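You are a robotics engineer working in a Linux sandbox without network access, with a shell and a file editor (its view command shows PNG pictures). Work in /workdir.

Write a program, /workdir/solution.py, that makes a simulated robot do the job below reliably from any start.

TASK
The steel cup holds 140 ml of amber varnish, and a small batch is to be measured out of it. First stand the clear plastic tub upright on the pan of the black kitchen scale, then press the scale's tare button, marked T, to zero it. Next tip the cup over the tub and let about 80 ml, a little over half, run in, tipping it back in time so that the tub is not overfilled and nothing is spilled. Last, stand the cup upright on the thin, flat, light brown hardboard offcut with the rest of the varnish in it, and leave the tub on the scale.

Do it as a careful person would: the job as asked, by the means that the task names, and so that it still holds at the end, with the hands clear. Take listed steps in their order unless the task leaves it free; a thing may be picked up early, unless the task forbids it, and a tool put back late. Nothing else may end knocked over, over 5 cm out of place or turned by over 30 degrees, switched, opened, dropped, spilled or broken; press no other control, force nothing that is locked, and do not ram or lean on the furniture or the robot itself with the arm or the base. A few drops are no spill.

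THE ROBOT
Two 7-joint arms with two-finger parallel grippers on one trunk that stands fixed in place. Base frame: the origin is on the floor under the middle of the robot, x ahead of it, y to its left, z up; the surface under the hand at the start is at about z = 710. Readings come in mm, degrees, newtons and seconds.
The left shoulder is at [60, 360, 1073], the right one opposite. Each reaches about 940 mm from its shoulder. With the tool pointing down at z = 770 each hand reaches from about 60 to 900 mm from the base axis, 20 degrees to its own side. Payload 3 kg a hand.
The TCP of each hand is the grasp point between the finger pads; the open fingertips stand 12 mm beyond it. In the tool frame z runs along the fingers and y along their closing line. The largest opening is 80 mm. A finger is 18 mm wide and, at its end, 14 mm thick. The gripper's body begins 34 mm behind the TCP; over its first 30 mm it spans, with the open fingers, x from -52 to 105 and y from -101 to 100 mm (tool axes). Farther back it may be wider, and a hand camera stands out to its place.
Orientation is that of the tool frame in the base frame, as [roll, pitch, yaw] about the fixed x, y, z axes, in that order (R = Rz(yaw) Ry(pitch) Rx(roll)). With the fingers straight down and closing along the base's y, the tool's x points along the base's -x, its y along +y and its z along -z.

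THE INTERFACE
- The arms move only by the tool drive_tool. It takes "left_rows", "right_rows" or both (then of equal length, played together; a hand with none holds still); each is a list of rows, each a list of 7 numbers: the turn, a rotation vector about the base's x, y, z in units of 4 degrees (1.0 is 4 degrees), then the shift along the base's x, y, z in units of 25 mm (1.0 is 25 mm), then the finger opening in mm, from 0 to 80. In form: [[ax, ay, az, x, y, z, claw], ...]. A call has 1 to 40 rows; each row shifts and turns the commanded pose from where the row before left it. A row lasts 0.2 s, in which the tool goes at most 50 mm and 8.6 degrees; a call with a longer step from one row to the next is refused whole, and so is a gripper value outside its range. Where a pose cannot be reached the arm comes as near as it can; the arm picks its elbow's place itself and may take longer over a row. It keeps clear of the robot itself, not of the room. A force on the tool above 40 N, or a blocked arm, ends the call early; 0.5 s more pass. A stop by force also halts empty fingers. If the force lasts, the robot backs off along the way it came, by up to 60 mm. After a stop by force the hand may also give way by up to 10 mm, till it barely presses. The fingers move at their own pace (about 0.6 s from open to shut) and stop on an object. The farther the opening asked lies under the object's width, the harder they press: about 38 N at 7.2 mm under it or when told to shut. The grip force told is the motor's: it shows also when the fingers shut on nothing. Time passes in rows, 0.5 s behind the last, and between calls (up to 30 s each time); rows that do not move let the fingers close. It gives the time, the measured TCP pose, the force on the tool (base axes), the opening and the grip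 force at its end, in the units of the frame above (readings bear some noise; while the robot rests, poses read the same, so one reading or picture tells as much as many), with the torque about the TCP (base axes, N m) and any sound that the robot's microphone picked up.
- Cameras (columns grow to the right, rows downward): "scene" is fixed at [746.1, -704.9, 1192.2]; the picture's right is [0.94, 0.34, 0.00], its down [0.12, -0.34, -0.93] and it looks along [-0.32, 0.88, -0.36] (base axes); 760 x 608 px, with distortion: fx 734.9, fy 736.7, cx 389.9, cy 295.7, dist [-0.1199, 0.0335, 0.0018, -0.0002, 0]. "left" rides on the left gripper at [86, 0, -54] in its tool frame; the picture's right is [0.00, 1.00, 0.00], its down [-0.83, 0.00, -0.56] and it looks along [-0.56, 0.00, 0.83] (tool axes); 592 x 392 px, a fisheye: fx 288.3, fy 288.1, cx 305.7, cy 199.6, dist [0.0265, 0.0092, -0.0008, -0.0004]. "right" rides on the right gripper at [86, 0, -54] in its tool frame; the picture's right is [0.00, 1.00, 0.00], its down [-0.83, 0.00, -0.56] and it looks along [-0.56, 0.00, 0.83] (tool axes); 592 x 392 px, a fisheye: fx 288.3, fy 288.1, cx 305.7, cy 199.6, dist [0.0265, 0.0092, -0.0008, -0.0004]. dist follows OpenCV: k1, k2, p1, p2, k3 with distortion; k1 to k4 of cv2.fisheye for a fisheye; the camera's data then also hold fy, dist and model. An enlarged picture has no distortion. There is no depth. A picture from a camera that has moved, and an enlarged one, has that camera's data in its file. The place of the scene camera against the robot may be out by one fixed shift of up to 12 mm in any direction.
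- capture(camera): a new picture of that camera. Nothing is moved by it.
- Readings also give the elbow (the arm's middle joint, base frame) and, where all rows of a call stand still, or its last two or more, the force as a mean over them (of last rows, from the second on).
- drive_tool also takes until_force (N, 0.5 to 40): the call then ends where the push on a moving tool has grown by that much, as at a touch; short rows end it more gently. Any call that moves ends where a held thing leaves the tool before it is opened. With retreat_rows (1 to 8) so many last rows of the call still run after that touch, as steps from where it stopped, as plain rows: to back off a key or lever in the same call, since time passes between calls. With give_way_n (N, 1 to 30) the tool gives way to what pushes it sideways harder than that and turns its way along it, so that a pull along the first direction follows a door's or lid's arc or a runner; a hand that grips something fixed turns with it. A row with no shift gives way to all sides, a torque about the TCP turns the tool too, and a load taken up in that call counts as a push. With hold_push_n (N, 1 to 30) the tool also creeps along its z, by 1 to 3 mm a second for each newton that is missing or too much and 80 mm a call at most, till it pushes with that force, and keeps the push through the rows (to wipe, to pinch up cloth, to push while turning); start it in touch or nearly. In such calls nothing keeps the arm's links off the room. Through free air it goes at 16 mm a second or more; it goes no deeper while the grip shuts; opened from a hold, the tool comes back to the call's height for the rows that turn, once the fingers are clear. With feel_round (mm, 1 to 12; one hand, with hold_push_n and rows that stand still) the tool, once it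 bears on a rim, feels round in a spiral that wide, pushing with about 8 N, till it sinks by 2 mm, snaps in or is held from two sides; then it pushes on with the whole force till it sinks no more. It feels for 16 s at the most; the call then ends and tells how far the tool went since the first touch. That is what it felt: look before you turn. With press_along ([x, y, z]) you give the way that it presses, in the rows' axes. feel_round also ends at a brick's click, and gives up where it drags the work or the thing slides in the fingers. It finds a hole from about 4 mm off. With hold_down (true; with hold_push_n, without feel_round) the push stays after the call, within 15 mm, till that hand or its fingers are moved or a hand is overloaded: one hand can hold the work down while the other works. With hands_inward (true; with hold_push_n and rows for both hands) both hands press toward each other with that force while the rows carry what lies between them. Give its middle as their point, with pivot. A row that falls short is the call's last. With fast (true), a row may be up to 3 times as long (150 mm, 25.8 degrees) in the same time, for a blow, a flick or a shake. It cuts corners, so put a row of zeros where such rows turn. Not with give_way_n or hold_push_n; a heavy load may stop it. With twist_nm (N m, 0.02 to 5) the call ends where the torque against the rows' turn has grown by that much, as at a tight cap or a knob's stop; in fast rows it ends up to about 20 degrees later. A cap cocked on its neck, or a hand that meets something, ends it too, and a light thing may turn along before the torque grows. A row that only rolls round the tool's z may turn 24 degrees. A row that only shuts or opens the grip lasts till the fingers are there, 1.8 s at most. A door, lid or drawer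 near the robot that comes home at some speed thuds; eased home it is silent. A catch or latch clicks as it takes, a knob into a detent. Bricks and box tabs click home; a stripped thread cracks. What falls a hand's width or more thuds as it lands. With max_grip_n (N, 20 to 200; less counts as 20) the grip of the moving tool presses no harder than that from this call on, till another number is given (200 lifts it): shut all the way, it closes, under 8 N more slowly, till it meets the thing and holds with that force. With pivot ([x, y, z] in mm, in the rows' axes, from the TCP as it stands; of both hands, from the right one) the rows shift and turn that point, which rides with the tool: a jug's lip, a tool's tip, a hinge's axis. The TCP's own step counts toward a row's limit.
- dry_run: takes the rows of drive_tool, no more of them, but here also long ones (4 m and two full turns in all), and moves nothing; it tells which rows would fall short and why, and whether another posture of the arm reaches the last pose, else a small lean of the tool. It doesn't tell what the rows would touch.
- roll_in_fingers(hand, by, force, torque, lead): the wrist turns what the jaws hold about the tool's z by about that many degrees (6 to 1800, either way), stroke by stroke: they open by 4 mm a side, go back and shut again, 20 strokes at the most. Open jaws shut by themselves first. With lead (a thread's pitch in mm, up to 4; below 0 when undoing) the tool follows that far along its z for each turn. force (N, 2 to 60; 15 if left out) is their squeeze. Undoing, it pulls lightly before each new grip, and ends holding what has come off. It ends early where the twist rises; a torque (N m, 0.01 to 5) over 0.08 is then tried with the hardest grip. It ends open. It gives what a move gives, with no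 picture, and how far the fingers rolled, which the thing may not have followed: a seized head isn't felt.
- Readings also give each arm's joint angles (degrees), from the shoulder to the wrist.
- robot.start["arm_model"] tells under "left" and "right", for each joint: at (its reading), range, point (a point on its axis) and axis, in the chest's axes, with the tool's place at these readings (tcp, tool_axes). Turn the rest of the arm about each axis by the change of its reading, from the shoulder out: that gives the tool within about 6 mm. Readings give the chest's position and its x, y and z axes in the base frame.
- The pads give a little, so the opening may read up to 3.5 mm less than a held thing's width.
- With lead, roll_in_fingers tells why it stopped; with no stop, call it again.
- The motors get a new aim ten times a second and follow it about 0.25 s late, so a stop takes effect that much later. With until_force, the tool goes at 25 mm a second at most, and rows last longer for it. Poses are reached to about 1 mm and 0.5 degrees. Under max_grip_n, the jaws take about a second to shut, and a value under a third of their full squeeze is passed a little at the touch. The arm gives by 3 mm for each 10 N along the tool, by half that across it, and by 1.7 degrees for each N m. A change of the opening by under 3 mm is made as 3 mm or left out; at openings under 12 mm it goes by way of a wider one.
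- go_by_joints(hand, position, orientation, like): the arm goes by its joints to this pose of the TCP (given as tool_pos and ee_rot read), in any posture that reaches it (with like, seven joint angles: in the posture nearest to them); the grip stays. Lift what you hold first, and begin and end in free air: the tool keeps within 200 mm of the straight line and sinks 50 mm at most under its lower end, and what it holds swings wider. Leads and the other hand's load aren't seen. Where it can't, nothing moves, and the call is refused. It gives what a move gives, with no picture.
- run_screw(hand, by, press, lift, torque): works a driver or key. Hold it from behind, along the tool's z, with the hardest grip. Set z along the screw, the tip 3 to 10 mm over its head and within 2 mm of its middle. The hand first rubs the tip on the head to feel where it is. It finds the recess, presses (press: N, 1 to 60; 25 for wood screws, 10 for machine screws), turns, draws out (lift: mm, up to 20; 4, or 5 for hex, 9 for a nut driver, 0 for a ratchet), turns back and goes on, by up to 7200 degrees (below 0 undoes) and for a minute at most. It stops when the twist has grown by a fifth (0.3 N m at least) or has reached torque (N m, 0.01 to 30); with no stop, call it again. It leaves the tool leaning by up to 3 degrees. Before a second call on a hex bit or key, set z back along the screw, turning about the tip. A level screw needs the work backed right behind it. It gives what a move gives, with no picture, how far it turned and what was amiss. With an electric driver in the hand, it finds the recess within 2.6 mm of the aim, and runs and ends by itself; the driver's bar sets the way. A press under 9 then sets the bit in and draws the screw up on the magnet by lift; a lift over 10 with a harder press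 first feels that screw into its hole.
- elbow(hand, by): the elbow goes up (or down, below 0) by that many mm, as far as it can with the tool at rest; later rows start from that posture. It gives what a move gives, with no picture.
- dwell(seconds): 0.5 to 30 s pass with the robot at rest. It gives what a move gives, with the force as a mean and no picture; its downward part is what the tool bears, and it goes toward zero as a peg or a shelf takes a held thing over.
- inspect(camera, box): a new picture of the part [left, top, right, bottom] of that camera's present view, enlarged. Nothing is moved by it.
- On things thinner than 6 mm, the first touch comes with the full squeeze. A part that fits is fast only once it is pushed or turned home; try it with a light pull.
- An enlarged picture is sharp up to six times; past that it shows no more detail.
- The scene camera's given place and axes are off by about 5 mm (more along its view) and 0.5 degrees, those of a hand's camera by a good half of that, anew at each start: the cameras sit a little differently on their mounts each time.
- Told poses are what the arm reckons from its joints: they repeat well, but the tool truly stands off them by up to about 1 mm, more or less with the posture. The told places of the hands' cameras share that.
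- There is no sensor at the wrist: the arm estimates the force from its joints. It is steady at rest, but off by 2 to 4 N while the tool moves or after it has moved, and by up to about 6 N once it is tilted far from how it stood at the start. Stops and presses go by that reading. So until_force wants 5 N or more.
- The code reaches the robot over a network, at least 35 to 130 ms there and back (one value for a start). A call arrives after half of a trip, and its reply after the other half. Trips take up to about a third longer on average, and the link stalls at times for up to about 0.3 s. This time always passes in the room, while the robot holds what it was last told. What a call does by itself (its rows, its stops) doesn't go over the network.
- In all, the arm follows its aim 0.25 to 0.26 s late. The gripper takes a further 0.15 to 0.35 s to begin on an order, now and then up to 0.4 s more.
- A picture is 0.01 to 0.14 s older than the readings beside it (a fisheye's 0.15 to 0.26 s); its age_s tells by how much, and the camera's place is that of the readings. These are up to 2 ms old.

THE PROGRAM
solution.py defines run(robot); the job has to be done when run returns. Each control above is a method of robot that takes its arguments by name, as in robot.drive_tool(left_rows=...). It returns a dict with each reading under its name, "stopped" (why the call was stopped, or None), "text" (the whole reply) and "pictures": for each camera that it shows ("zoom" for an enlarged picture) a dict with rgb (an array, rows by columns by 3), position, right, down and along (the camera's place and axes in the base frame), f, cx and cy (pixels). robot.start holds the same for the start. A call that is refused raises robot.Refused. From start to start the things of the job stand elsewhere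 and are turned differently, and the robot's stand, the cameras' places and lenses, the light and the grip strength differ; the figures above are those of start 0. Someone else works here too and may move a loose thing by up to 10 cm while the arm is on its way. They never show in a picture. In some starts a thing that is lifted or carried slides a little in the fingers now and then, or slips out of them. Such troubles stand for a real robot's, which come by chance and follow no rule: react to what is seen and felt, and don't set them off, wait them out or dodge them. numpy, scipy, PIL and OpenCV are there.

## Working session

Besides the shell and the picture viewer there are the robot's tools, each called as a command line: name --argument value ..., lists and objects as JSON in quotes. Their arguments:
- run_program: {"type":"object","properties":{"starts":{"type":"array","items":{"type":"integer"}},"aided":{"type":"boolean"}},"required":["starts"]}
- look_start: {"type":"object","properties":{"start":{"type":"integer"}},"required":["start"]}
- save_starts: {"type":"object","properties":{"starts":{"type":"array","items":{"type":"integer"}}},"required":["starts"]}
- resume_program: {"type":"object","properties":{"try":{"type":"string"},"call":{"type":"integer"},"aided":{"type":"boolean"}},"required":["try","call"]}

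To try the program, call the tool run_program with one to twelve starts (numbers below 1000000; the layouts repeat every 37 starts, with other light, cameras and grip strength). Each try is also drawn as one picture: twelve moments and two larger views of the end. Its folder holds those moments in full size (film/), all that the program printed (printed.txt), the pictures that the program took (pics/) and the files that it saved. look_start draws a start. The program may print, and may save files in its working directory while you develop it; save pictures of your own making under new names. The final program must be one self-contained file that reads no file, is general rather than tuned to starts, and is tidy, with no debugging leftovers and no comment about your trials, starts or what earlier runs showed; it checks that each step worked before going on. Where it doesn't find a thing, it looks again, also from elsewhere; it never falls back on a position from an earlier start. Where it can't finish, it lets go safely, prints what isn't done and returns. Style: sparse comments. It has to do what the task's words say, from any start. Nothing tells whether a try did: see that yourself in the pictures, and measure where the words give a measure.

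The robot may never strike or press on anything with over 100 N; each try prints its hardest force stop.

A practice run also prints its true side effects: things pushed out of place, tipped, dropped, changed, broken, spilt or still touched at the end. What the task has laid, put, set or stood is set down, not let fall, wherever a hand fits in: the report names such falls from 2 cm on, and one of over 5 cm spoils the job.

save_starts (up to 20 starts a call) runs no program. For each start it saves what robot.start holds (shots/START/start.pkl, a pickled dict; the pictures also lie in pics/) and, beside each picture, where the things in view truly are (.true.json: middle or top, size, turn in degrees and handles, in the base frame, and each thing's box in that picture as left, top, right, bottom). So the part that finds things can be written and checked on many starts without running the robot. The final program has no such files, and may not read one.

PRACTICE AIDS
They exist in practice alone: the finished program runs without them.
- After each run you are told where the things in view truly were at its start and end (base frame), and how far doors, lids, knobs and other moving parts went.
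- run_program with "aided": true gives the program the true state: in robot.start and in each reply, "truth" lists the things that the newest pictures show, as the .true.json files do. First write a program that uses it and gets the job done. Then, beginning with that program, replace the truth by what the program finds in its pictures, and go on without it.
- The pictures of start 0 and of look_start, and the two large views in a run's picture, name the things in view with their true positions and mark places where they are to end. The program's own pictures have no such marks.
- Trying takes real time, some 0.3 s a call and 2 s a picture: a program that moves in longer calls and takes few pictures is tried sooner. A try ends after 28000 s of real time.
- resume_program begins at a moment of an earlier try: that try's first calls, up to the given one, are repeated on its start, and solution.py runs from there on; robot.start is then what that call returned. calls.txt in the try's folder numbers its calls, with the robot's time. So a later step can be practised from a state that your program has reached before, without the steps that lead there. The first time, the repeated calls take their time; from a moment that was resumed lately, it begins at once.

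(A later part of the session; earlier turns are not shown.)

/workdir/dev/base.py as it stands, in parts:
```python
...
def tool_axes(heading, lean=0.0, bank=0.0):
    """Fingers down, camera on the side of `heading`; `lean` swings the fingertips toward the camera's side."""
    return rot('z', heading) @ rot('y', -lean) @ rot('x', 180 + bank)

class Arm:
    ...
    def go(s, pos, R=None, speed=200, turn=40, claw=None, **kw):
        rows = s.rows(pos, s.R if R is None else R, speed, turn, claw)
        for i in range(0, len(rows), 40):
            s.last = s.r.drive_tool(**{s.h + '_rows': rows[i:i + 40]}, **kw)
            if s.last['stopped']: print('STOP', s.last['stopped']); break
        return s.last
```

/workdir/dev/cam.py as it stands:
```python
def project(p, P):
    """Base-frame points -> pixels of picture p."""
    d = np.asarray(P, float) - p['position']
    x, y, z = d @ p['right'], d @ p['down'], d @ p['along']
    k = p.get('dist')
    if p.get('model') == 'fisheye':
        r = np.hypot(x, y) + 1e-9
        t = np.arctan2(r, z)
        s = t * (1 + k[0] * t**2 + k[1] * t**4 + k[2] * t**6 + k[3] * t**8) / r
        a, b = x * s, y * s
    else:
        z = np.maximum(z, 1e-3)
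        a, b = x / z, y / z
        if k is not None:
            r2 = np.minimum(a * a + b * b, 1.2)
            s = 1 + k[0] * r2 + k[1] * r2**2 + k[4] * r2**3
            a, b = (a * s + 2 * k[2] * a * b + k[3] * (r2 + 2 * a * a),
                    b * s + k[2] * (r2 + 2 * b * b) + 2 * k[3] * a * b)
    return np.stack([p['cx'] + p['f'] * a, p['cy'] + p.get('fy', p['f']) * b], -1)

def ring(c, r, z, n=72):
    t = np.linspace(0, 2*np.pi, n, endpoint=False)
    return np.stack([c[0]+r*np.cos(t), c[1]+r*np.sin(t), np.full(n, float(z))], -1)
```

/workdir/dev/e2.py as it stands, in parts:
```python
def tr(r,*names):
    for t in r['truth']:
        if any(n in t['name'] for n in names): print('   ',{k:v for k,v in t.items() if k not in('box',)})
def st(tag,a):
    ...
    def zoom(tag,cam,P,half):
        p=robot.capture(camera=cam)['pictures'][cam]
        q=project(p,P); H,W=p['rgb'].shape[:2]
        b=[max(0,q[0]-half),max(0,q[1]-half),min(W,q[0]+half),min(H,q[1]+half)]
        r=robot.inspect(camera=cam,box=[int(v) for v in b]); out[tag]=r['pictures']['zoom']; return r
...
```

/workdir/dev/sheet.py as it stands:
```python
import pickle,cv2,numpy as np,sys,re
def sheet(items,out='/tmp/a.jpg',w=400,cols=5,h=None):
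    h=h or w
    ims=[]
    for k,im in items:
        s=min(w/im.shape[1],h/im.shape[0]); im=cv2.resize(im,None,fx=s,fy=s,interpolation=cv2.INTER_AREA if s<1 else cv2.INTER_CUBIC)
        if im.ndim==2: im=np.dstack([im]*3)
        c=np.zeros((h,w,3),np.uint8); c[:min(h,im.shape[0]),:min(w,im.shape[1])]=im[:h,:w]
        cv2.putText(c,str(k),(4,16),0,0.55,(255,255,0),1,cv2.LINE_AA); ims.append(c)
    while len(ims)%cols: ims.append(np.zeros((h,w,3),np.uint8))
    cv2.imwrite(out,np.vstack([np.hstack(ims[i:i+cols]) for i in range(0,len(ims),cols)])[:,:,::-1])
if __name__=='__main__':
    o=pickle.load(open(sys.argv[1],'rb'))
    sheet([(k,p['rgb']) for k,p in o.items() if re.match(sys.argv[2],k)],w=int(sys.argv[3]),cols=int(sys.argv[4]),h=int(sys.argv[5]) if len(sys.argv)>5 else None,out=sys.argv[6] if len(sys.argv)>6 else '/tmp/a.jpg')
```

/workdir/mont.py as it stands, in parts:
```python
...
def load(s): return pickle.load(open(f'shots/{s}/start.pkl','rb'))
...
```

View /tmp/a.jpg

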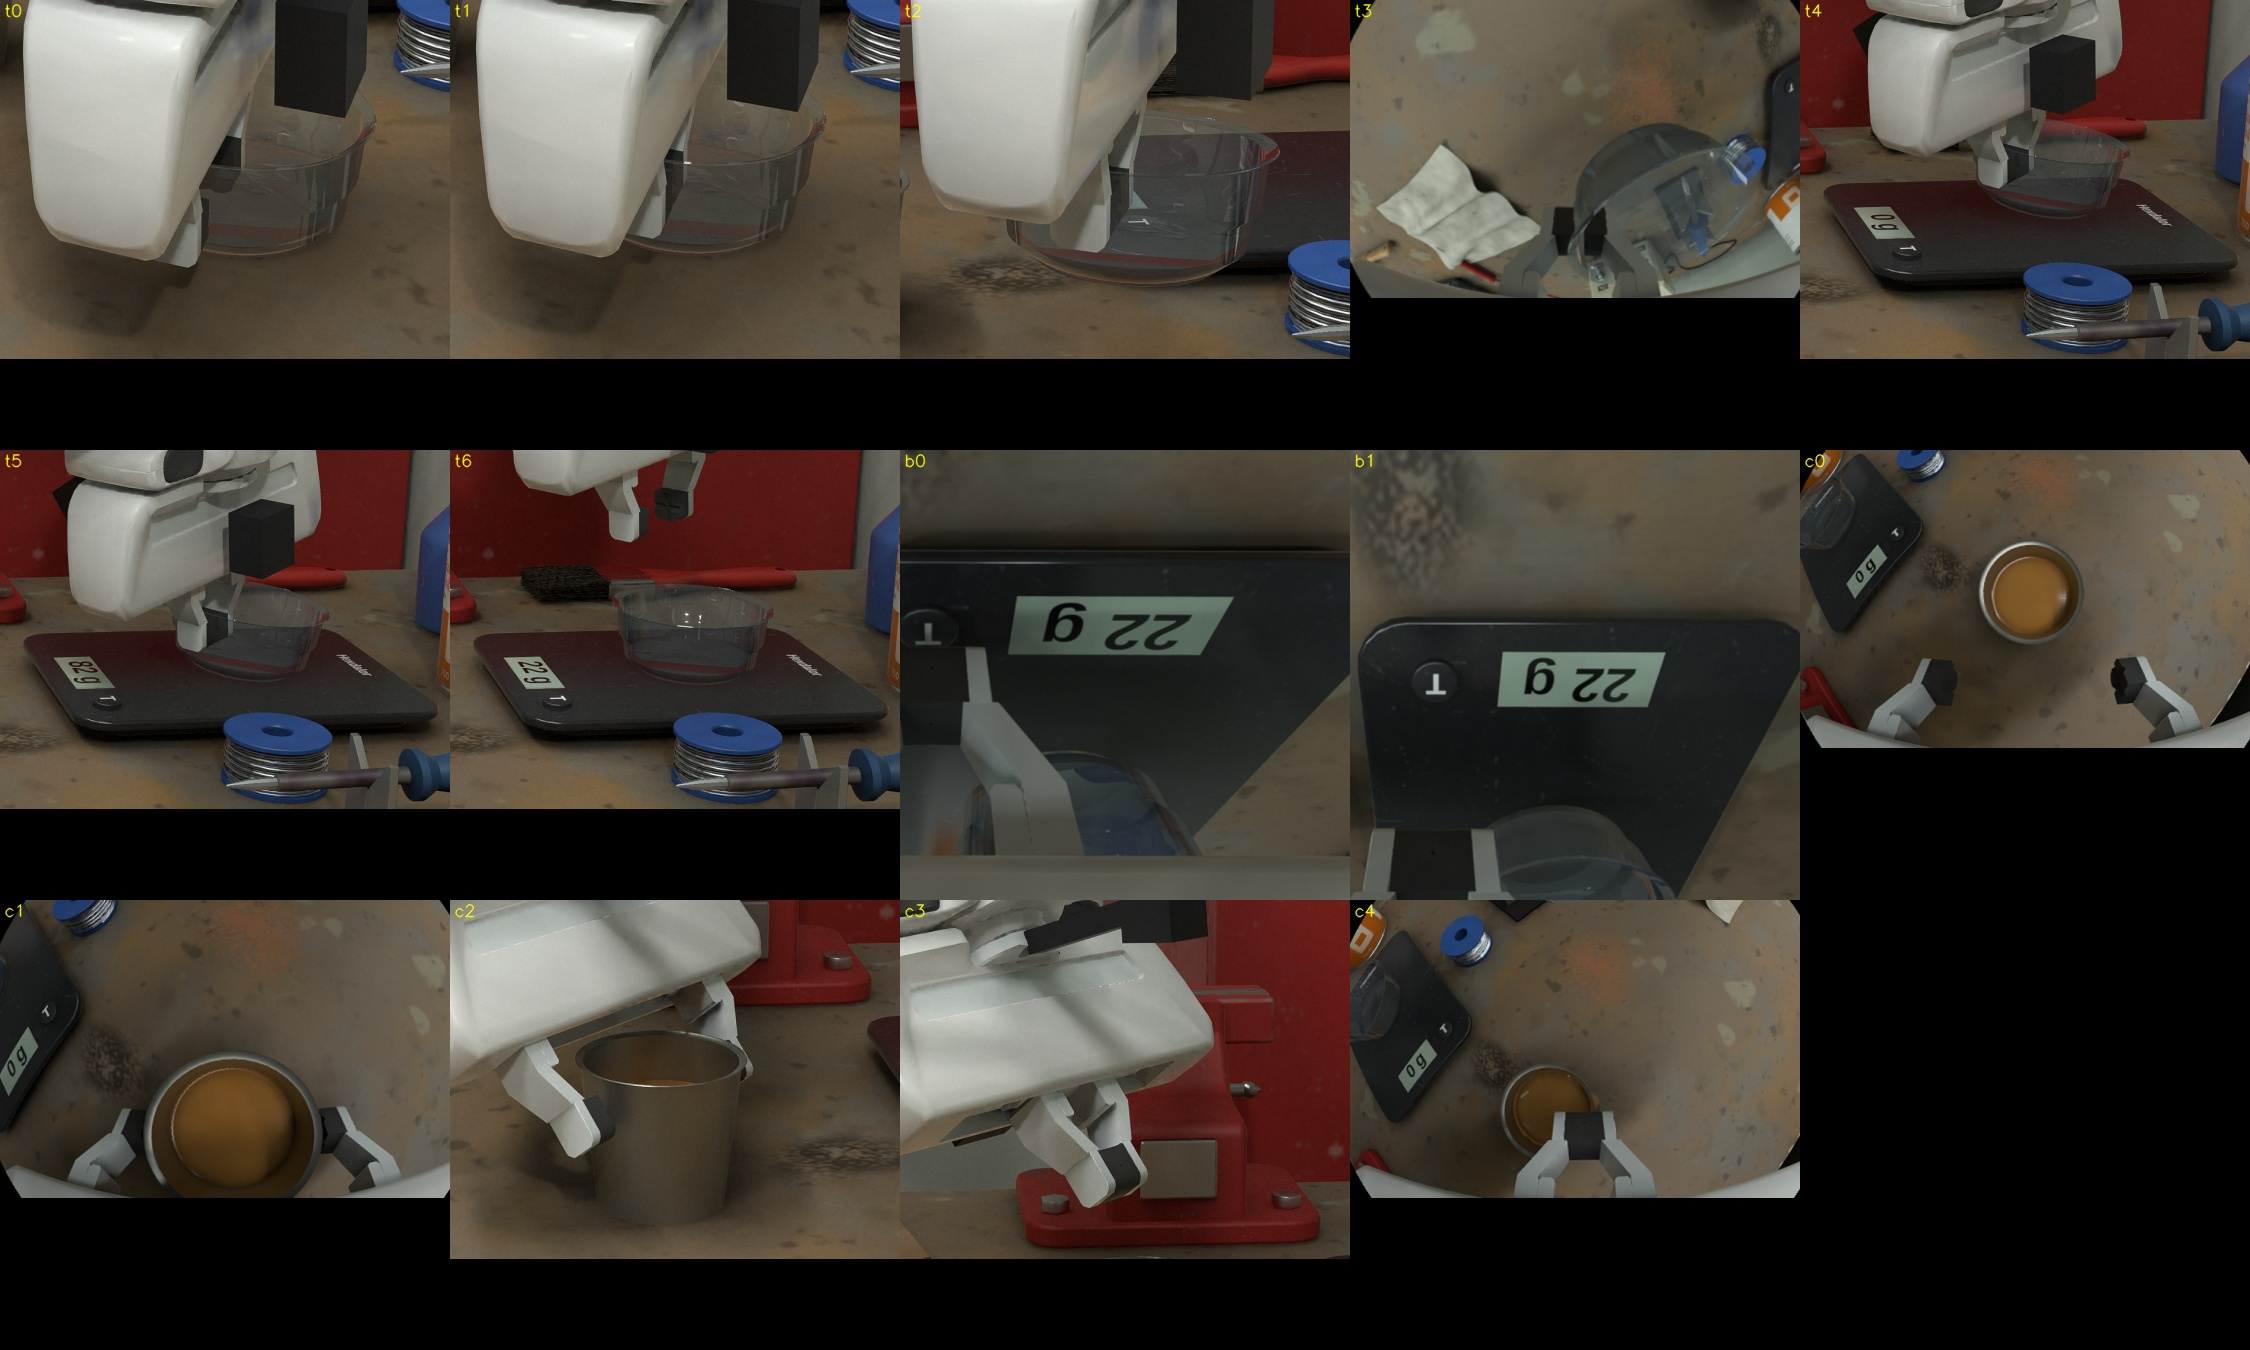

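```bash
cd /workdir; cat > dev/kin.py <<'E'
from scipy.optimize import least_squares
class Kin:
    def __init__(s, start, hand):
        m = start['arm_model'][hand]
        A, o = np.array(start['chest axes'], float).T, np.array(start['chest position'], float)
        s.at, s.range = np.array(m['at']), np.array(m['range'])
        s.pt, s.ax = np.array(m['point']) @ A.T + o, np.array(m['axis']) @ A.T
        s.ax /= np.linalg.norm(s.ax,axis=1)[:,None]
        s.tcp, s.R = A @ m['tcp'] + o, A @ np.array(m['tool_axes']).T
    def fk(s, q):
        turns = Rot.from_rotvec(s.ax * (np.asarray(q) - s.at)[:, None], degrees=True).as_matrix()
        R, t, pts, axes = np.eye(3), np.zeros(3), [], []
        for M, p, a in zip(turns, s.pt, s.ax):
            pts.append(R @ p + t); axes.append(R @ a)
            t = t + R @ (p - M @ p); R = R @ M
        return R @ s.tcp + t, R @ s.R, np.array(pts), np.array(axes)
    def ik(s, pos, R, q0, w=0.02):
        def f(q):
            p, M, _, _ = s.fk(q)
            mid=s.range.mean(1); half=(s.range[:,1]-s.range[:,0])/2
            return np.r_[p - pos, 5*Rot.from_matrix(M @ R.T).as_rotvec(degrees=True), w*50*((q-mid)/half)**3, w*0.3*q[2]]
        r = least_squares(f, np.clip(q0, s.range[:,0]+1, s.range[:,1]-1), bounds=(s.range[:,0], s.range[:,1]))
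        return r.x, np.linalg.norm(r.fun[:6])
E
python3 - <<'E'
exec(open('dev/base.py').read()); exec(open('dev/cam.py').read()); exec(open('dev/kin.py').read())
np.set_printoptions(precision=0,suppress=True,linewidth=200)
st=pickle.load(open('shots/0/start.pkl','rb'))
K=Kin(st,'left')
print(K.fk([30.6, 51.9, -12.7, 77.4, -162.1, -33.2, -12.7])[0])
def u(deg): return np.array([np.cos(np.radians(deg)),np.sin(np.radians(deg)),0.])
Z=np.array([0,0,1.])
Rc=tool_axes(0,40); lip=Rc.T@(35.5*u(0)+16*Z+3*Rc[:,2])
for pan in [(768,20),(718,120)]:
  for H in [-60,-75,-90,-105]:
    q=np.array([30,50,0,80,0,30,100.])
    for th in [0,20,40,62]:
        R=tool_axes(H,40-th); z=788+63*np.cos(np.radians(th))*max(0,1-th/60)
        p=np.r_[pan,z]-15*u(H)-R@lip-[10,0,0]
        q,e=K.ik(p,R,q); print(pan,H,th,p,q,round(e,1))
for cup in [(582,-158),(465,-113),(519,77),(442,19)]:
  for d in [-60,-90]:
    H=np.degrees(np.arctan2(cup[1]-360,cup[0]-60))+d
    q,e=K.ik(np.r_[cup,759],tool_axes(H,40),np.array([30,50,0,80,0,30,100.])); print('cup',cup,d,round(H),q,round(e,1))
for cup in [(278,319),(239,230),(383,293),(261,-39),(329,-79)]:
  for d in [-90,-135,-180,-225,-270]:
    H=np.degrees(np.arctan2(cup[1]-360,cup[0]-60))+d
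    q,e=K.ik(np.r_[cup,762],tool_axes(H,40),np.array([30,30,0,140,0,30,180.+d])); print('off',cup,d,round(H),q,round(e,1))
E
```

```text
[642. 104. 809.]
(768, 20) -60 0 [732.  65. 837.] [30. 44. -8. 96. 80. 27. 76.] 0.0
(768, 20) -60 20 [731.  68. 827.] [ 56.  55. -42.  90.  69.  45. 102.] 0.0
(768, 20) -60 40 [732.  65. 818.] [ 60.  69. -56.  75.  58.  65. 119.] 0.0
(768, 20) -60 62 [736.  59. 815.] [ 60.  99. -98.  56.  85. 101. 119.] 32.9
(768, 20) -75 0 [744.  71. 837.] [ 27.  46. -10.  90.  71.  41.  71.] 0.0
(768, 20) -75 20 [744.  73. 827.] [ 47.  54. -34.  85.  61.  49.  90.] 0.0
(768, 20) -75 40 [744.  71. 818.] [ 54.  66. -49.  72.  50.  63. 106.] 0.0
(768, 20) -75 62 [746.  63. 815.] [ 49.  90. -78.  36.  61.  94. 119.] 0.1
(768, 20) -90 0 [758.  72. 837.] [ 23.  52. -10.  80.  61.  54.  67.] 0.0
(768, 20) -90 20 [758.  75. 827.] [ 38.  56. -26.  76.  51.  55.  81.] 0.0
(768, 20) -90 40 [758.  72. 818.] [ 48.  64. -40.  68.  41.  61.  95.] 0.0
(768, 20) -90 62 [758.  65. 815.] [ 47.  75. -44.  48.  23.  76. 110.] 0.0
(768, 20) -105 0 [772.  71. 837.] [19. 60. -8. 63. 52. 68. 65.] 0.0
(768, 20) -105 20 [772.  73. 827.] [ 29.  60. -18.  65.  41.  62.  74.] 0.0
(768, 20) -105 40 [772.  71. 818.] [ 40.  64. -30.  63.  31.  61.  84.] 0.0
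(768, 20) -105 62 [770.  63. 815.] [ 47.  71. -39.  54.  17.  67.  98.] 0.0
(718, 120) -60 0 [682. 165. 837.] [ 17.  33.  -1. 113.  84.  27.  61.] 0.0
(718, 120) -60 20 [681. 168. 827.] [ 52.  42. -38. 109.  68.  38.  88.] 0.0
(718, 120) -60 40 [682. 165. 818.] [ 66.  60. -58.  99.  60.  58. 104.] 0.0
(718, 120) -60 62 [686. 159. 815.] [ 64.  73. -64.  81.  46.  78. 118.] 0.0
(718, 120) -75 0 [694. 171. 837.] [ 16.  36.  -5. 107.  71.  40.  59.] 0.0
(718, 120) -75 20 [694. 173. 827.] [ 42.  41. -31. 105.  60.  43.  78.] 0.0
(718, 120) -75 40 [694. 171. 818.] [ 60.  56. -52.  97.  53.  55.  92.] 0.0
(718, 120) -75 62 [696. 163. 815.] [ 64.  69. -60.  84.  40.  69. 106.] 0.0
(718, 120) -90 0 [708. 172. 837.] [15. 40. -7. 99. 61. 53. 56.] 0.0
(718, 120) -90 20 [708. 175. 827.] [ 34.  43. -24.  98.  51.  48.  69.] 0.0
(718, 120) -90 40 [708. 172. 818.] [ 53.  53. -44.  95.  45.  52.  81.] 0.0
(718, 120) -90 62 [708. 165. 815.] [ 63.  65. -55.  87.  34.  60.  95.] 0.0
(718, 120) -105 0 [722. 171. 837.] [13. 47. -7. 86. 51. 65. 52.] 0.0
(718, 120) -105 20 [722. 173. 827.] [ 26.  45. -18.  90.  41.  54.  61.] 0.0
(718, 120) -105 40 [722. 171. 818.] [ 45.  50. -35.  92.  35.  49.  71.] 0.0
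(718, 120) -105 62 [720. 163. 815.] [ 61.  61. -50.  90.  28.  51.  84.] 0.0
cup (582, -158) -60 -105 [44. 56. -5. 84. 68. 43. 63.] 0.0
cup (582, -158) -90 -135 [39. 65. -4. 65. 48. 67. 56.] 0.0
cup (465, -113) -60 -109 [ 44.  41.   1. 110.  77.  36.  46.] 0.0
cup (465, -113) -90 -139 [44. 47. -3. 99. 54. 56. 42.] 0.0
cup (519, 77) -60 -92 [ 23.  33.   4. 125.  86.  34.  35.] 0.0
cup (519, 77) -90 -122 [ 25.  37.  -2. 117.  58.  50.  33.] 0.0
cup (442, 19) -60 -102 [ 32.  31.   4. 130.  89.  34.  31.] 0.0
cup (442, 19) -90 -132 [ 34.  34.  -2. 122.  59.  49.  31.] 0.0
off (278, 319) -90 -101 [  5.  14. -10. 167.  76.  42.  -1.] 0.0
off (278, 319) -135 -146 [ 22.  17. -19. 160.  40.  46.  -3.] 0.0
off (278, 319) -180 -191 [ 11.  17.  -0. 158.   0.  45.  -0.] 0.0
off (278, 319) -225 -236 [ -0.  17.  19. 160. -40.  46.   3.] 0.0
off (278, 319) -270 -281 [ 16.  14.  10. 167. -76.  42.   1.] 0.0
off (239, 230) -90 -126 [ 30.  14. -10. 167.  76.  42.  -2.] 0.0
off (239, 230) -135 -171 [ 46.  17. -18. 160.  40.  46.  -2.] 0.0
off (239, 230) -180 -216 [ 36.  17.   0. 158.  -0.  45.   0.] 0.0
off (239, 230) -225 -261 [ 25.  17.  19. 160. -40.  46.   3.] 0.0
off (239, 230) -270 -306 [ 41.  14.  10. 167. -76.  42.   2.] 0.0
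off (383, 293) -90 -102 [  5.  19.  -5. 152.  70.  44.  11.] 0.0
off (383, 293) -135 -147 [  8.  24.  -5. 143.  31.  52.   8.] 0.0
off (383, 293) -180 -192 [ 12.  25.  -0. 139.   0.  56.  -0.] 0.0
off (383, 293) -225 -237 [ 16.  24.   5. 143. -31.  52.  -8.] 0.0
off (383, 293) -270 -282 [ 18.  19.   5. 152. -70.  44. -11.] 0.0
off (261, -39) -90 -153 [ 54.  28.  -0. 134.  62.  46.  24.] 0.0
off (261, -39) -135 -198 [ 55.  34.   0. 121.  26.  61.  17.] 0.0
off (261, -39) -180 -243 [ 60.  37.   3. 114.  -2.  69.   1.] 0.0
off (261, -39) -225 -288 [ 66.  34.   5. 121. -29.  63. -15.] 0.0
off (261, -39) -270 -333 [ 67.  28.   6. 134. -64.  48. -23.] 0.0
off (329, -79) -90 -149 [ 50.  34.  -1. 122.  58.  49.  31.] 0.0
off (329, -79) -135 -194 [ 52.  42.  -1. 106.  25.  68.  20.] 0.0
off (329, -79) -180 -239 [57. 46.  2. 97. -1. 77.  1.] 0.0
off (329, -79) -225 -284 [ 63.  42.   3. 106. -27.  69. -19.] 0.0
off (329, -79) -270 -329 [ 64.  34.   3. 122. -60.  50. -31.] 0.0
```

```bash
cd /workdir; python3 - <<'E'
s=open('dev/e2.py').read()
i=s.index("    H=np.degrees(np.arctan2(cup[1]-360")
s=s[:i]+'''    for attempt in range(3):
        T={t['name']:t for t in robot.capture(camera='scene')['truth']}
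        cup=np.array(T['steel varnish cup']['centre']); cup[2]=0
        H=np.degrees(np.arctan2(cup[1]-360,cup[0]-60))-78
        Rc=tool_axes(H,40)
        g=cup+757*Z-3*Rc[:,2]
        L.go(g-150*Rc[:,2],Rc,claw=80); L.go(g-80*Rc[:,2],Rc); st('pre',L)
        out['c0']=robot.capture(camera='left')['pictures']['left']
        L.go(g,Rc,speed=60); st('at',L)
        tr(zoom('c2','scene',g,70),'cup')
        L.last=robot.drive_tool(left_rows=[[0,0,0,0,0,0,0]]*3,max_grip_n=60); L.claw=0; st('grip',L); tr(L.last,'cup')
        for k in range(1,6):
            L.go(g+20*k*Z,Rc,speed=60); st('lift',L); tr(L.last,'cup')
            if L.last['stopped']: break
        tr(zoom('c3','scene',g+100*Z,70),'cup')
        out['c4']=robot.capture(camera='left')['pictures']['left']
        if L.last['left_width']>50: break
    lip=Rc.T@(cup+35.5*u(H)+773*Z-g)
    H=np.degrees(np.arctan2(pan[1]-360,pan[0]-60))-78
    def pose(th,z):
        Rp=tool_axes(H,40-th); return pan-15*u(H)+z*Z-Rp@lip,Rp
    disp=btn+[0,55,728]
    L.go(*pose(0,860),speed=80,turn=20); st('over',L)
    out['p0']=robot.capture(camera='left')['pictures']['left']
    for th in [10,20,25,28,31,34,37,40,43,46,49,52]:
        z=772+8+63*np.cos(np.radians(th))*max(0,1-th/70)+8
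        L.go(*pose(th,z),speed=60,turn=10); st('tilt %d'%th,L)
        for k in range(3):
            r=zoom('d%02d_%d'%(th,k),'left',disp,70)
        tr(r,'cup','tub')
        out['l%02d'%th]=robot.capture(camera='left')['pictures']['left']
        zoom('s%02d'%th,'scene',pan+780*Z,90)
    L.go(*pose(20,835),speed=60,turn=20); L.go(*pose(0,860),speed=60,turn=20)
    zoom('d99_0','left',disp,70)
    Rp=tool_axes(np.degrees(np.arctan2(off[1]-360,off[0]-60))-90,40)
    g=off+760*Z-3*Rp[:,2]
    L.go(g+90*Z,Rp,speed=100,turn=25); st('off',L)
    L.go(g+10*Z,Rp,speed=80); L.go(g-5*Z,Rp,until_force=5); st('set',L)
    L.last=robot.drive_tool(left_rows=[[0,0,0,0,0,0,80]]*3); L.claw=80
    L.go(g-100*Rp[:,2],Rp,speed=80); st('away',L)
    tr(zoom('e','scene',g,70),'cup')
    pickle.dump(out,open('out.pkl','wb'))
'''
s=s.replace("if any(n in t['name'] for n in names): print('   ',{k:v for k,v in t.items() if k not in('box',)})","if any(n in t['name'] for n in names): print('   ',[v for k,v in t.items() if k not in('box','size')])")
open('dev/e3.py','w').write(s)
E
cat dev/base.py dev/cam.py dev/e3.py > solution.py
```

```text
(no output)
```

run_program --starts '[7]' --aided true

```text
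start 7: the program ran to its end; ended at 84 s after 180 calls; force stops 0; side effects: none; picture: runs/005_start7/film.png
truly, at the start (base frame, mm): clear plastic tub middle [552.0, -186.0, 732.0], turned -77.0 degrees; kitchen scale pan top [718.0, 70.0, 728.0], turned -90.0 degrees; kitchen scale tare button middle [614.0, 15.0, 729.0], slid to -0.0 (shut 0.0, open 2.0); steel varnish cup middle [464.0, -36.0, 742.0], turned -46.0 degrees; hardboard offcut middle [324.0, 274.0, 712.0], turned -157.0 degrees; vice jaw middle [532.0, 350.0, 780.0], slid to 0.0 (shut 0.0, open 80.0); kitchen scale middle [700.0, 70.0, 719.0], turned -90.0 degrees; lid middle [900.0, 60.0, 829.0], turned -90.0 degrees; paint brush middle [780.0, 310.0, 718.0], turned -177.0 degrees; vice screw bar middle [532.0, 425.0, 756.0], turned to 0.0 degrees (shut 0.0, open 200.0); cotton rag middle [573.0, -433.0, 715.0], its own corners [[658.0, -333.0, 711.0], [481.0, -339.0, 714.0], [482.0, -531.0, 713.0], [664.0, -529.0, 712.0]], 87% lying open; soldering iron middle [727.0, -155.0, 752.0], turned 180.0 degrees; reel of solder middle [685.0, -65.0, 725.0], turned 180.0 degrees; soldering station switch middle [743.0, -312.0, 744.0], turned to -22.0 degrees (shut -22.0, open 22.0); soldering iron rest middle [740.0, -155.0, 737.0], turned 180.0 degrees; tin of insulating varnish middle [900.0, 60.0, 768.0], turned -90.0 degrees
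truly, at the end (base frame, mm): clear plastic tub middle [716.0, 68.0, 750.0], turned -104.0 degrees; kitchen scale pan top [718.0, 70.0, 728.0], turned -90.0 degrees; kitchen scale tare button middle [614.0, 15.0, 729.0], slid to -0.0 (shut 0.0, open 2.0); steel varnish cup middle [323.0, 274.0, 745.0], turned -31.0 degrees; hardboard offcut middle [324.0, 274.0, 712.0], turned -157.0 degrees; vice jaw middle [532.0, 350.0, 780.0], slid to 0.0 (shut 0.0, open 80.0); vice screw bar middle [532.0, 425.0, 756.0], turned to 0.0 degrees (shut 0.0, open 200.0); cotton rag middle [573.0, -433.0, 715.0], its own corners [[658.0, -333.0, 711.0], [481.0, -339.0, 714.0], [482.0, -531.0, 713.0], [664.0, -529.0, 712.0]], 87% lying open; soldering station switch middle [743.0, -312.0, 744.0], turned to -22.0 degrees (shut -22.0, open 22.0); red test prod middle [655.0, -510.0, 718.0], turned 180.0 degrees; soldering iron middle [727.0, -155.0, 752.0], turned 180.0 degrees; soldering iron rest middle [740.0, -155.0, 737.0], turned 180.0 degrees; reel of solder middle [685.0, -65.0, 725.0], turned 180.0 degrees; soldering station middle [820.0, -280.0, 752.0], turned 180.0 degrees; paint brush middle [780.0, 310.0, 718.0], turned -177.0 degrees
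truly, parts that move: kitchen scale tare button slides from 0 (shut) to 2 (open) mm: -0 at the start, -0 to 1.4 on the way, -0 at the end; vice jaw slides from 0 (shut) to 80 (open) mm: 0 at the start, 0 to 0 on the way, 0 at the end; vice screw bar turns from 0 (shut) to 200 (open) degrees: 0 at the start, 0 to 0 on the way, 0 at the end; soldering station switch turns from -22 (shut) to 22 (open) degrees: -22 at the start, -22 to -22 on the way, -22 at the end
[730.0, 130.0, 808.0], -23.0, 37, [757.0, 859.0]]
tilt 40 t 58.8 [729.4, 121.1, 822.9] [179.8, -0.2, -101.7] F [-0.8, 0.7, 0.8] T [-0.03, 0.06, 0.08] w 68.2 38.5 q [31.4, 47.6, -14.5, 86.1, 14.6, 48.3, 89.9] None
    ['clear plastic tub', [716.0, 68.0, 750.0], -104.0, 0, [728.0, 772.0]]
    ['steel varnish cup', [731.0, 130.0, 808.0], -22.0, 40, [756.0, 860.0]]
tilt 43 t 60.7 [728.0, 120.6, 820.8] [-180.0, 3.3, -101.6] F [-0.4, 0.1, -0.4] T [0.11, 0.08, 0.06] w 68.2 37.9 q [33.8, 48.1, -16.6, 86.3, 12.1, 48.1, 92.6] None
    ['clear plastic tub', [716.0, 68.0, 750.0], -104.0, 0, [728.0, 772.0]]
    ['steel varnish cup', [730.0, 131.0, 807.0], -22.0, 43, [755.0, 859.0]]
tilt 46 t 62.7 [728.6, 119.6, 820.9] [-179.9, 5.7, -101.9] F [-0.2, -0.4, -0.3] T [0.02, 0.09, -0.02] w 68.2 38.2 q [35.2, 48.7, -17.9, 85.7, 10.3, 48.5, 94.2] None
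    ['clear plastic tub', [716.0, 68.0, 750.0], -104.0, 0, [728.0, 772.0]]
    ['steel varnish cup', [731.0, 131.0, 807.0], -21.0, 46, [755.0, 860.0]]
tilt 49 t 64.5 [727.8, 119.6, 819.3] [180.0, 9.0, -101.9] F [-1.8, -1.4, 0.5] T [0.15, -0.13, 0.15] w 68.2 38.0 q [37.2, 49.5, -19.8, 85.0, 8.0, 49.4, 96.6] None
    ['clear plastic tub', [716.0, 68.0, 750.0], -104.0, 0, [728.0, 772.0]]
    ['steel varnish cup', [730.0, 131.0, 806.0], -21.0, 49, [753.0, 859.0]]
tilt 52 t 66.3 [728.9, 117.7, 819.3] [179.9, 12.0, -101.9] F [-0.8, 0.0, 0.4] T [-0.06, -0.02, 0.18] w 68.2 37.9 q [39.0, 50.5, -21.4, 83.8, 6.0, 50.6, 98.8] None
    ['clear plastic tub', [716.0, 68.0, 750.0], -104.0, 0, [728.0, 772.0]]
    ['steel varnish cup', [730.0, 130.0, 807.0], -20.0, 52, [754.0, 860.0]]
off t 76.4 [323.8, 275.9, 853.0] [179.9, -40.0, -108.0] F [0.1, 1.9, -1.1] T [0.23, -0.21, -0.02] w 68.0 37.8 q [-4.2, -6.9, 5.2, 167.2, 55.2, 49.4, 24.9] None
STOP stopped in row 1 (left hand): the force on the tool changed by as much as was asked; the commanded pose now lies on the row's line, as far along as the tool got
set t 79.6 [324.5, 275.9, 762.2] [-180.0, -40.1, -108.0] F [0.0, 2.1, 1.4] T [0.08, -0.04, 0.02] w 67.8 37.3 q [-3.3, 16.1, 6.7, 160.0, 69.6, 39.5, 6.9] stopped in row 1 (left hand): the force on the tool changed by as much as was asked; the commanded pose now lies on the row's line, as far along as the tool got
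away t 83.4 [344.7, 337.1, 839.3] [-179.6, -39.4, -108.3] F [-0.3, 2.0, -0.8] T [-0.05, -0.17, -0.12] w 79.9 0.0 q [-8.8, -0.4, -1.8, 162.0, 46.6, 50.3, 20.7] None
    ['steel varnish cup', [323.0, 274.0, 745.0], -31.0, 0, [713.0, 777.0]]
```

```bash
cd /workdir; sed -n 22,62p runs/005_start7/printed.txt | cut -c1-200; python3 dev/sheet.py runs/005_start7/out.pkl 'd' 200 9 200 /tmp/a.jpg;  python3 dev/sheet.py runs/005_start7/out.pkl '(l|s)(10|25|31|37|43|52)' 560 4 400 /tmp/b.jpg
```

```text
pre t 28.9 [492.7, 9.0, 821.0] [-179.9, -40.0, -122.6] F [-1.2, 3.6, 0.4] T [0.13, -0.12, 0.22] w 80.1 0.1 q [15.5, 30.1, 15.4, 120.6, 49.3, 44.7, 46.2] None
at t 30.9 [464.4, -34.2, 759.4] [-179.9, -40.0, -122.6] F [0.1, 3.0, -0.4] T [-0.03, -0.03, 0.03] w 80.1 0.0 q [19.0, 39.3, 18.3, 117.8, 53.5, 36.5, 43.6] None
    ['steel varnish cup', [464.0, -36.0, 742.0], -46.0, 0, [710.0, 773.0]]
grip t 33.4 [464.4, -34.2, 759.7] [180.0, -40.0, -122.6] F [0.1, 3.0, -0.2] T [-0.05, -0.02, 0.0] w 68.2 38.0 q [19.0, 39.2, 18.3, 117.8, 53.4, 36.5, 43.7] None
    ['steel varnish cup', [463.0, -35.0, 742.0], -46.0, 0, [710.0, 773.0]]
lift t 34.4 [464.5, -34.1, 778.3] [179.9, -40.0, -122.0] F [0.4, 2.3, -1.5] T [0.12, -0.09, -0.11] w 68.2 37.8 q [18.9, 36.4, 18.4, 119.2, 53.4, 37.4, 45.2] None
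    ['steel varnish cup', [463.0, -35.0, 760.0], -45.0, 0, [729.0, 792.0]]
lift t 35.4 [465.7, -34.6, 799.7] [179.9, -40.0, -122.4] F [-0.5, 2.7, -0.8] T [0.22, -0.17, -0.08] w 68.2 37.9 q [18.9, 33.5, 18.2, 119.9, 52.2, 39.4, 47.0] None
    ['steel varnish cup', [464.0, -36.0, 782.0], -46.0, 0, [750.0, 813.0]]
lift t 36.5 [465.0, -34.5, 819.6] [179.9, -40.0, -122.4] F [-1.0, 2.1, -1.7] T [0.21, -0.05, 0.04] w 68.2 37.4 q [18.8, 30.7, 18.2, 121.0, 51.7, 40.8, 48.6] None
    ['steel varnish cup', [463.0, -36.0, 802.0], -46.0, 0, [770.0, 834.0]]
lift t 37.5 [465.2, -34.5, 838.7] [179.9, -40.0, -122.5] F [-0.2, 2.2, -0.6] T [0.14, -0.21, -0.21] w 68.2 38.4 q [18.7, 28.0, 18.1, 121.7, 51.0, 42.4, 50.2] None
    ['steel varnish cup', [464.0, -36.0, 821.0], -46.0, 0, [789.0, 853.0]]
lift t 38.6 [464.6, -33.9, 859.2] [179.9, -40.0, -122.4] F [-0.7, 3.0, -2.6] T [-0.02, -0.18, 0.06] w 68.2 37.5 q [18.5, 25.2, 18.1, 122.5, 50.5, 44.1, 51.8] None
    ['steel varnish cup', [463.0, -35.0, 841.0], -46.0, 0, [810.0, 873.0]]
    ['steel varnish cup', [463.0, -35.0, 841.0], -46.0, 0, [810.0, 873.0]]
over t 43.5 [728.4, 122.3, 846.9] [-179.3, -40.3, -102.0] F [-0.2, 3.2, -2.0] T [-0.07, -0.17, -0.06] w 68.2 38.1 q [6.6, 46.6, 6.4, 86.3, 44.4, 56.5, 61.0] None
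tilt 10 t 45.3 [729.2, 122.5, 834.9] [179.6, -29.8, -101.5] F [-0.6, 2.3, -1.6] T [0.09, -0.03, 0.05] w 68.2 38.0 q [12.6, 46.3, 1.7, 86.4, 37.0, 52.7, 67.8] None
    ['clear plastic tub', [716.0, 68.0, 750.0], -104.0, 0, [728.0, 772.0]]
    ['steel varnish cup', [729.0, 124.0, 817.0], -25.0, 10, [779.0, 856.0]]
tilt 20 t 47.7 [729.1, 123.4, 830.4] [180.0, -20.2, -102.0] F [0.1, 1.7, -2.4] T [0.0, -0.05, 0.09] w 68.2 38.1 q [18.3, 45.7, -3.1, 87.4, 30.0, 49.5, 74.0] None
    ['clear plastic tub', [716.0, 68.0, 750.0], -104.0, 0, [728.0, 772.0]]
    ['steel varnish cup', [730.0, 128.0, 813.0], -25.0, 20, [769.0, 857.0]]
tilt 25 t 49.7 [729.3, 123.6, 828.5] [-179.9, -14.6, -102.0] F [-0.5, 2.0, -2.2] T [-0.14, -0.03, 0.21] w 68.2 37.7 q [21.9, 45.7, -6.1, 87.6, 25.8, 48.2, 78.1] None
    ['clear plastic tub', [716.0, 68.0, 750.0], -104.0, 0, [728.0, 772.0]]
    ['steel varnish cup', [730.0, 129.0, 811.0], -24.0, 25, [765.0, 858.0]]
tilt 28 t 51.6 [729.1, 123.2, 826.3] [-179.8, -12.1, -101.5] F [-1.0, 1.7, -2.2] T [-0.17, 0.0, 0.04] w 68.2 38.3 q [23.6, 45.9, -7.6, 87.8, 23.9, 47.5, 80.5] None
    ['clear plastic tub', [716.0, 68.0, 750.0], -104.0, 0, [728.0, 772.0]]
    ['steel varnish cup', [730.0, 130.0, 810.0], -23.0, 28, [762.0, 858.0]]
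tilt 31 t 53.5 [729.6, 123.3, 826.3] [179.8, -9.1, -101.9] F [-0.1, 0.8, -2.1] T [-0.06, 0.04, 0.02] w 68.2 38.3 q [25.5, 46.3, -9.3, 87.0, 21.4, 48.2, 82.7] None
    ['clear plastic tub', [716.0, 68.0, 750.0], -104.0, 0, [728.0, 772.0]]
    ['steel varnish cup', [731.0, 131.0, 810.0], -24.0, 31, [761.0, 859.0]]
tilt 34 t 55.2 [729.2, 123.2, 824.1] [179.9, -5.9, -101.8] F [-0.6, 0.7, -1.7] T [0.05, 0.0, 0.04] w 68.2 37.8 q [27.6, 46.6, -11.2, 87.1, 19.0, 47.7, 85.2] None
    ['clear plastic tub', [716.0, 68.0, 750.0], -104.0, 0, [728.0, 772.0]]
    ['steel varnish cup', [730.0, 131.0, 808.0], -23.0, 34, [758.0, 858.0]]
tilt 37 t 57.1 [728.1, 121.7, 822.8] [-179.8, -2.9, -101.8] F [-0.3, 1.0, -0.1] T [0.01, 0.04, 0.06] w 68.2 38.0 q [29.7, 46.8, -12.9, 87.3, 16.8, 47.2, 87.6] None
    ['clear plastic tub', [716.0, 68.0, 750.0], -104.0, 0, [728.0, 772.0]]
    ['steel varnish cup', [730.0, 130.0, 808.0], -23.0, 37, [757.0, 859.0]]
tilt 40 t 58.8 [729.4, 121.1, 822.9] [179.8, -0.2, -101.7] F [-0.8, 0.7, 0.8] T [-0.03, 0.06, 0.08] w 68.2 38.5 q [31.4, 47.6, -14.5, 86.1, 14.6, 48.3, 89.9] None
    ['clear plastic tub', [716.0, 68.0, 750.0], -104.0, 0, [728.0, 772.0]]
    ['steel varnish cup', [731.0, 130.0, 808.0], -22.0, 40, [756.0, 860.0]]
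```

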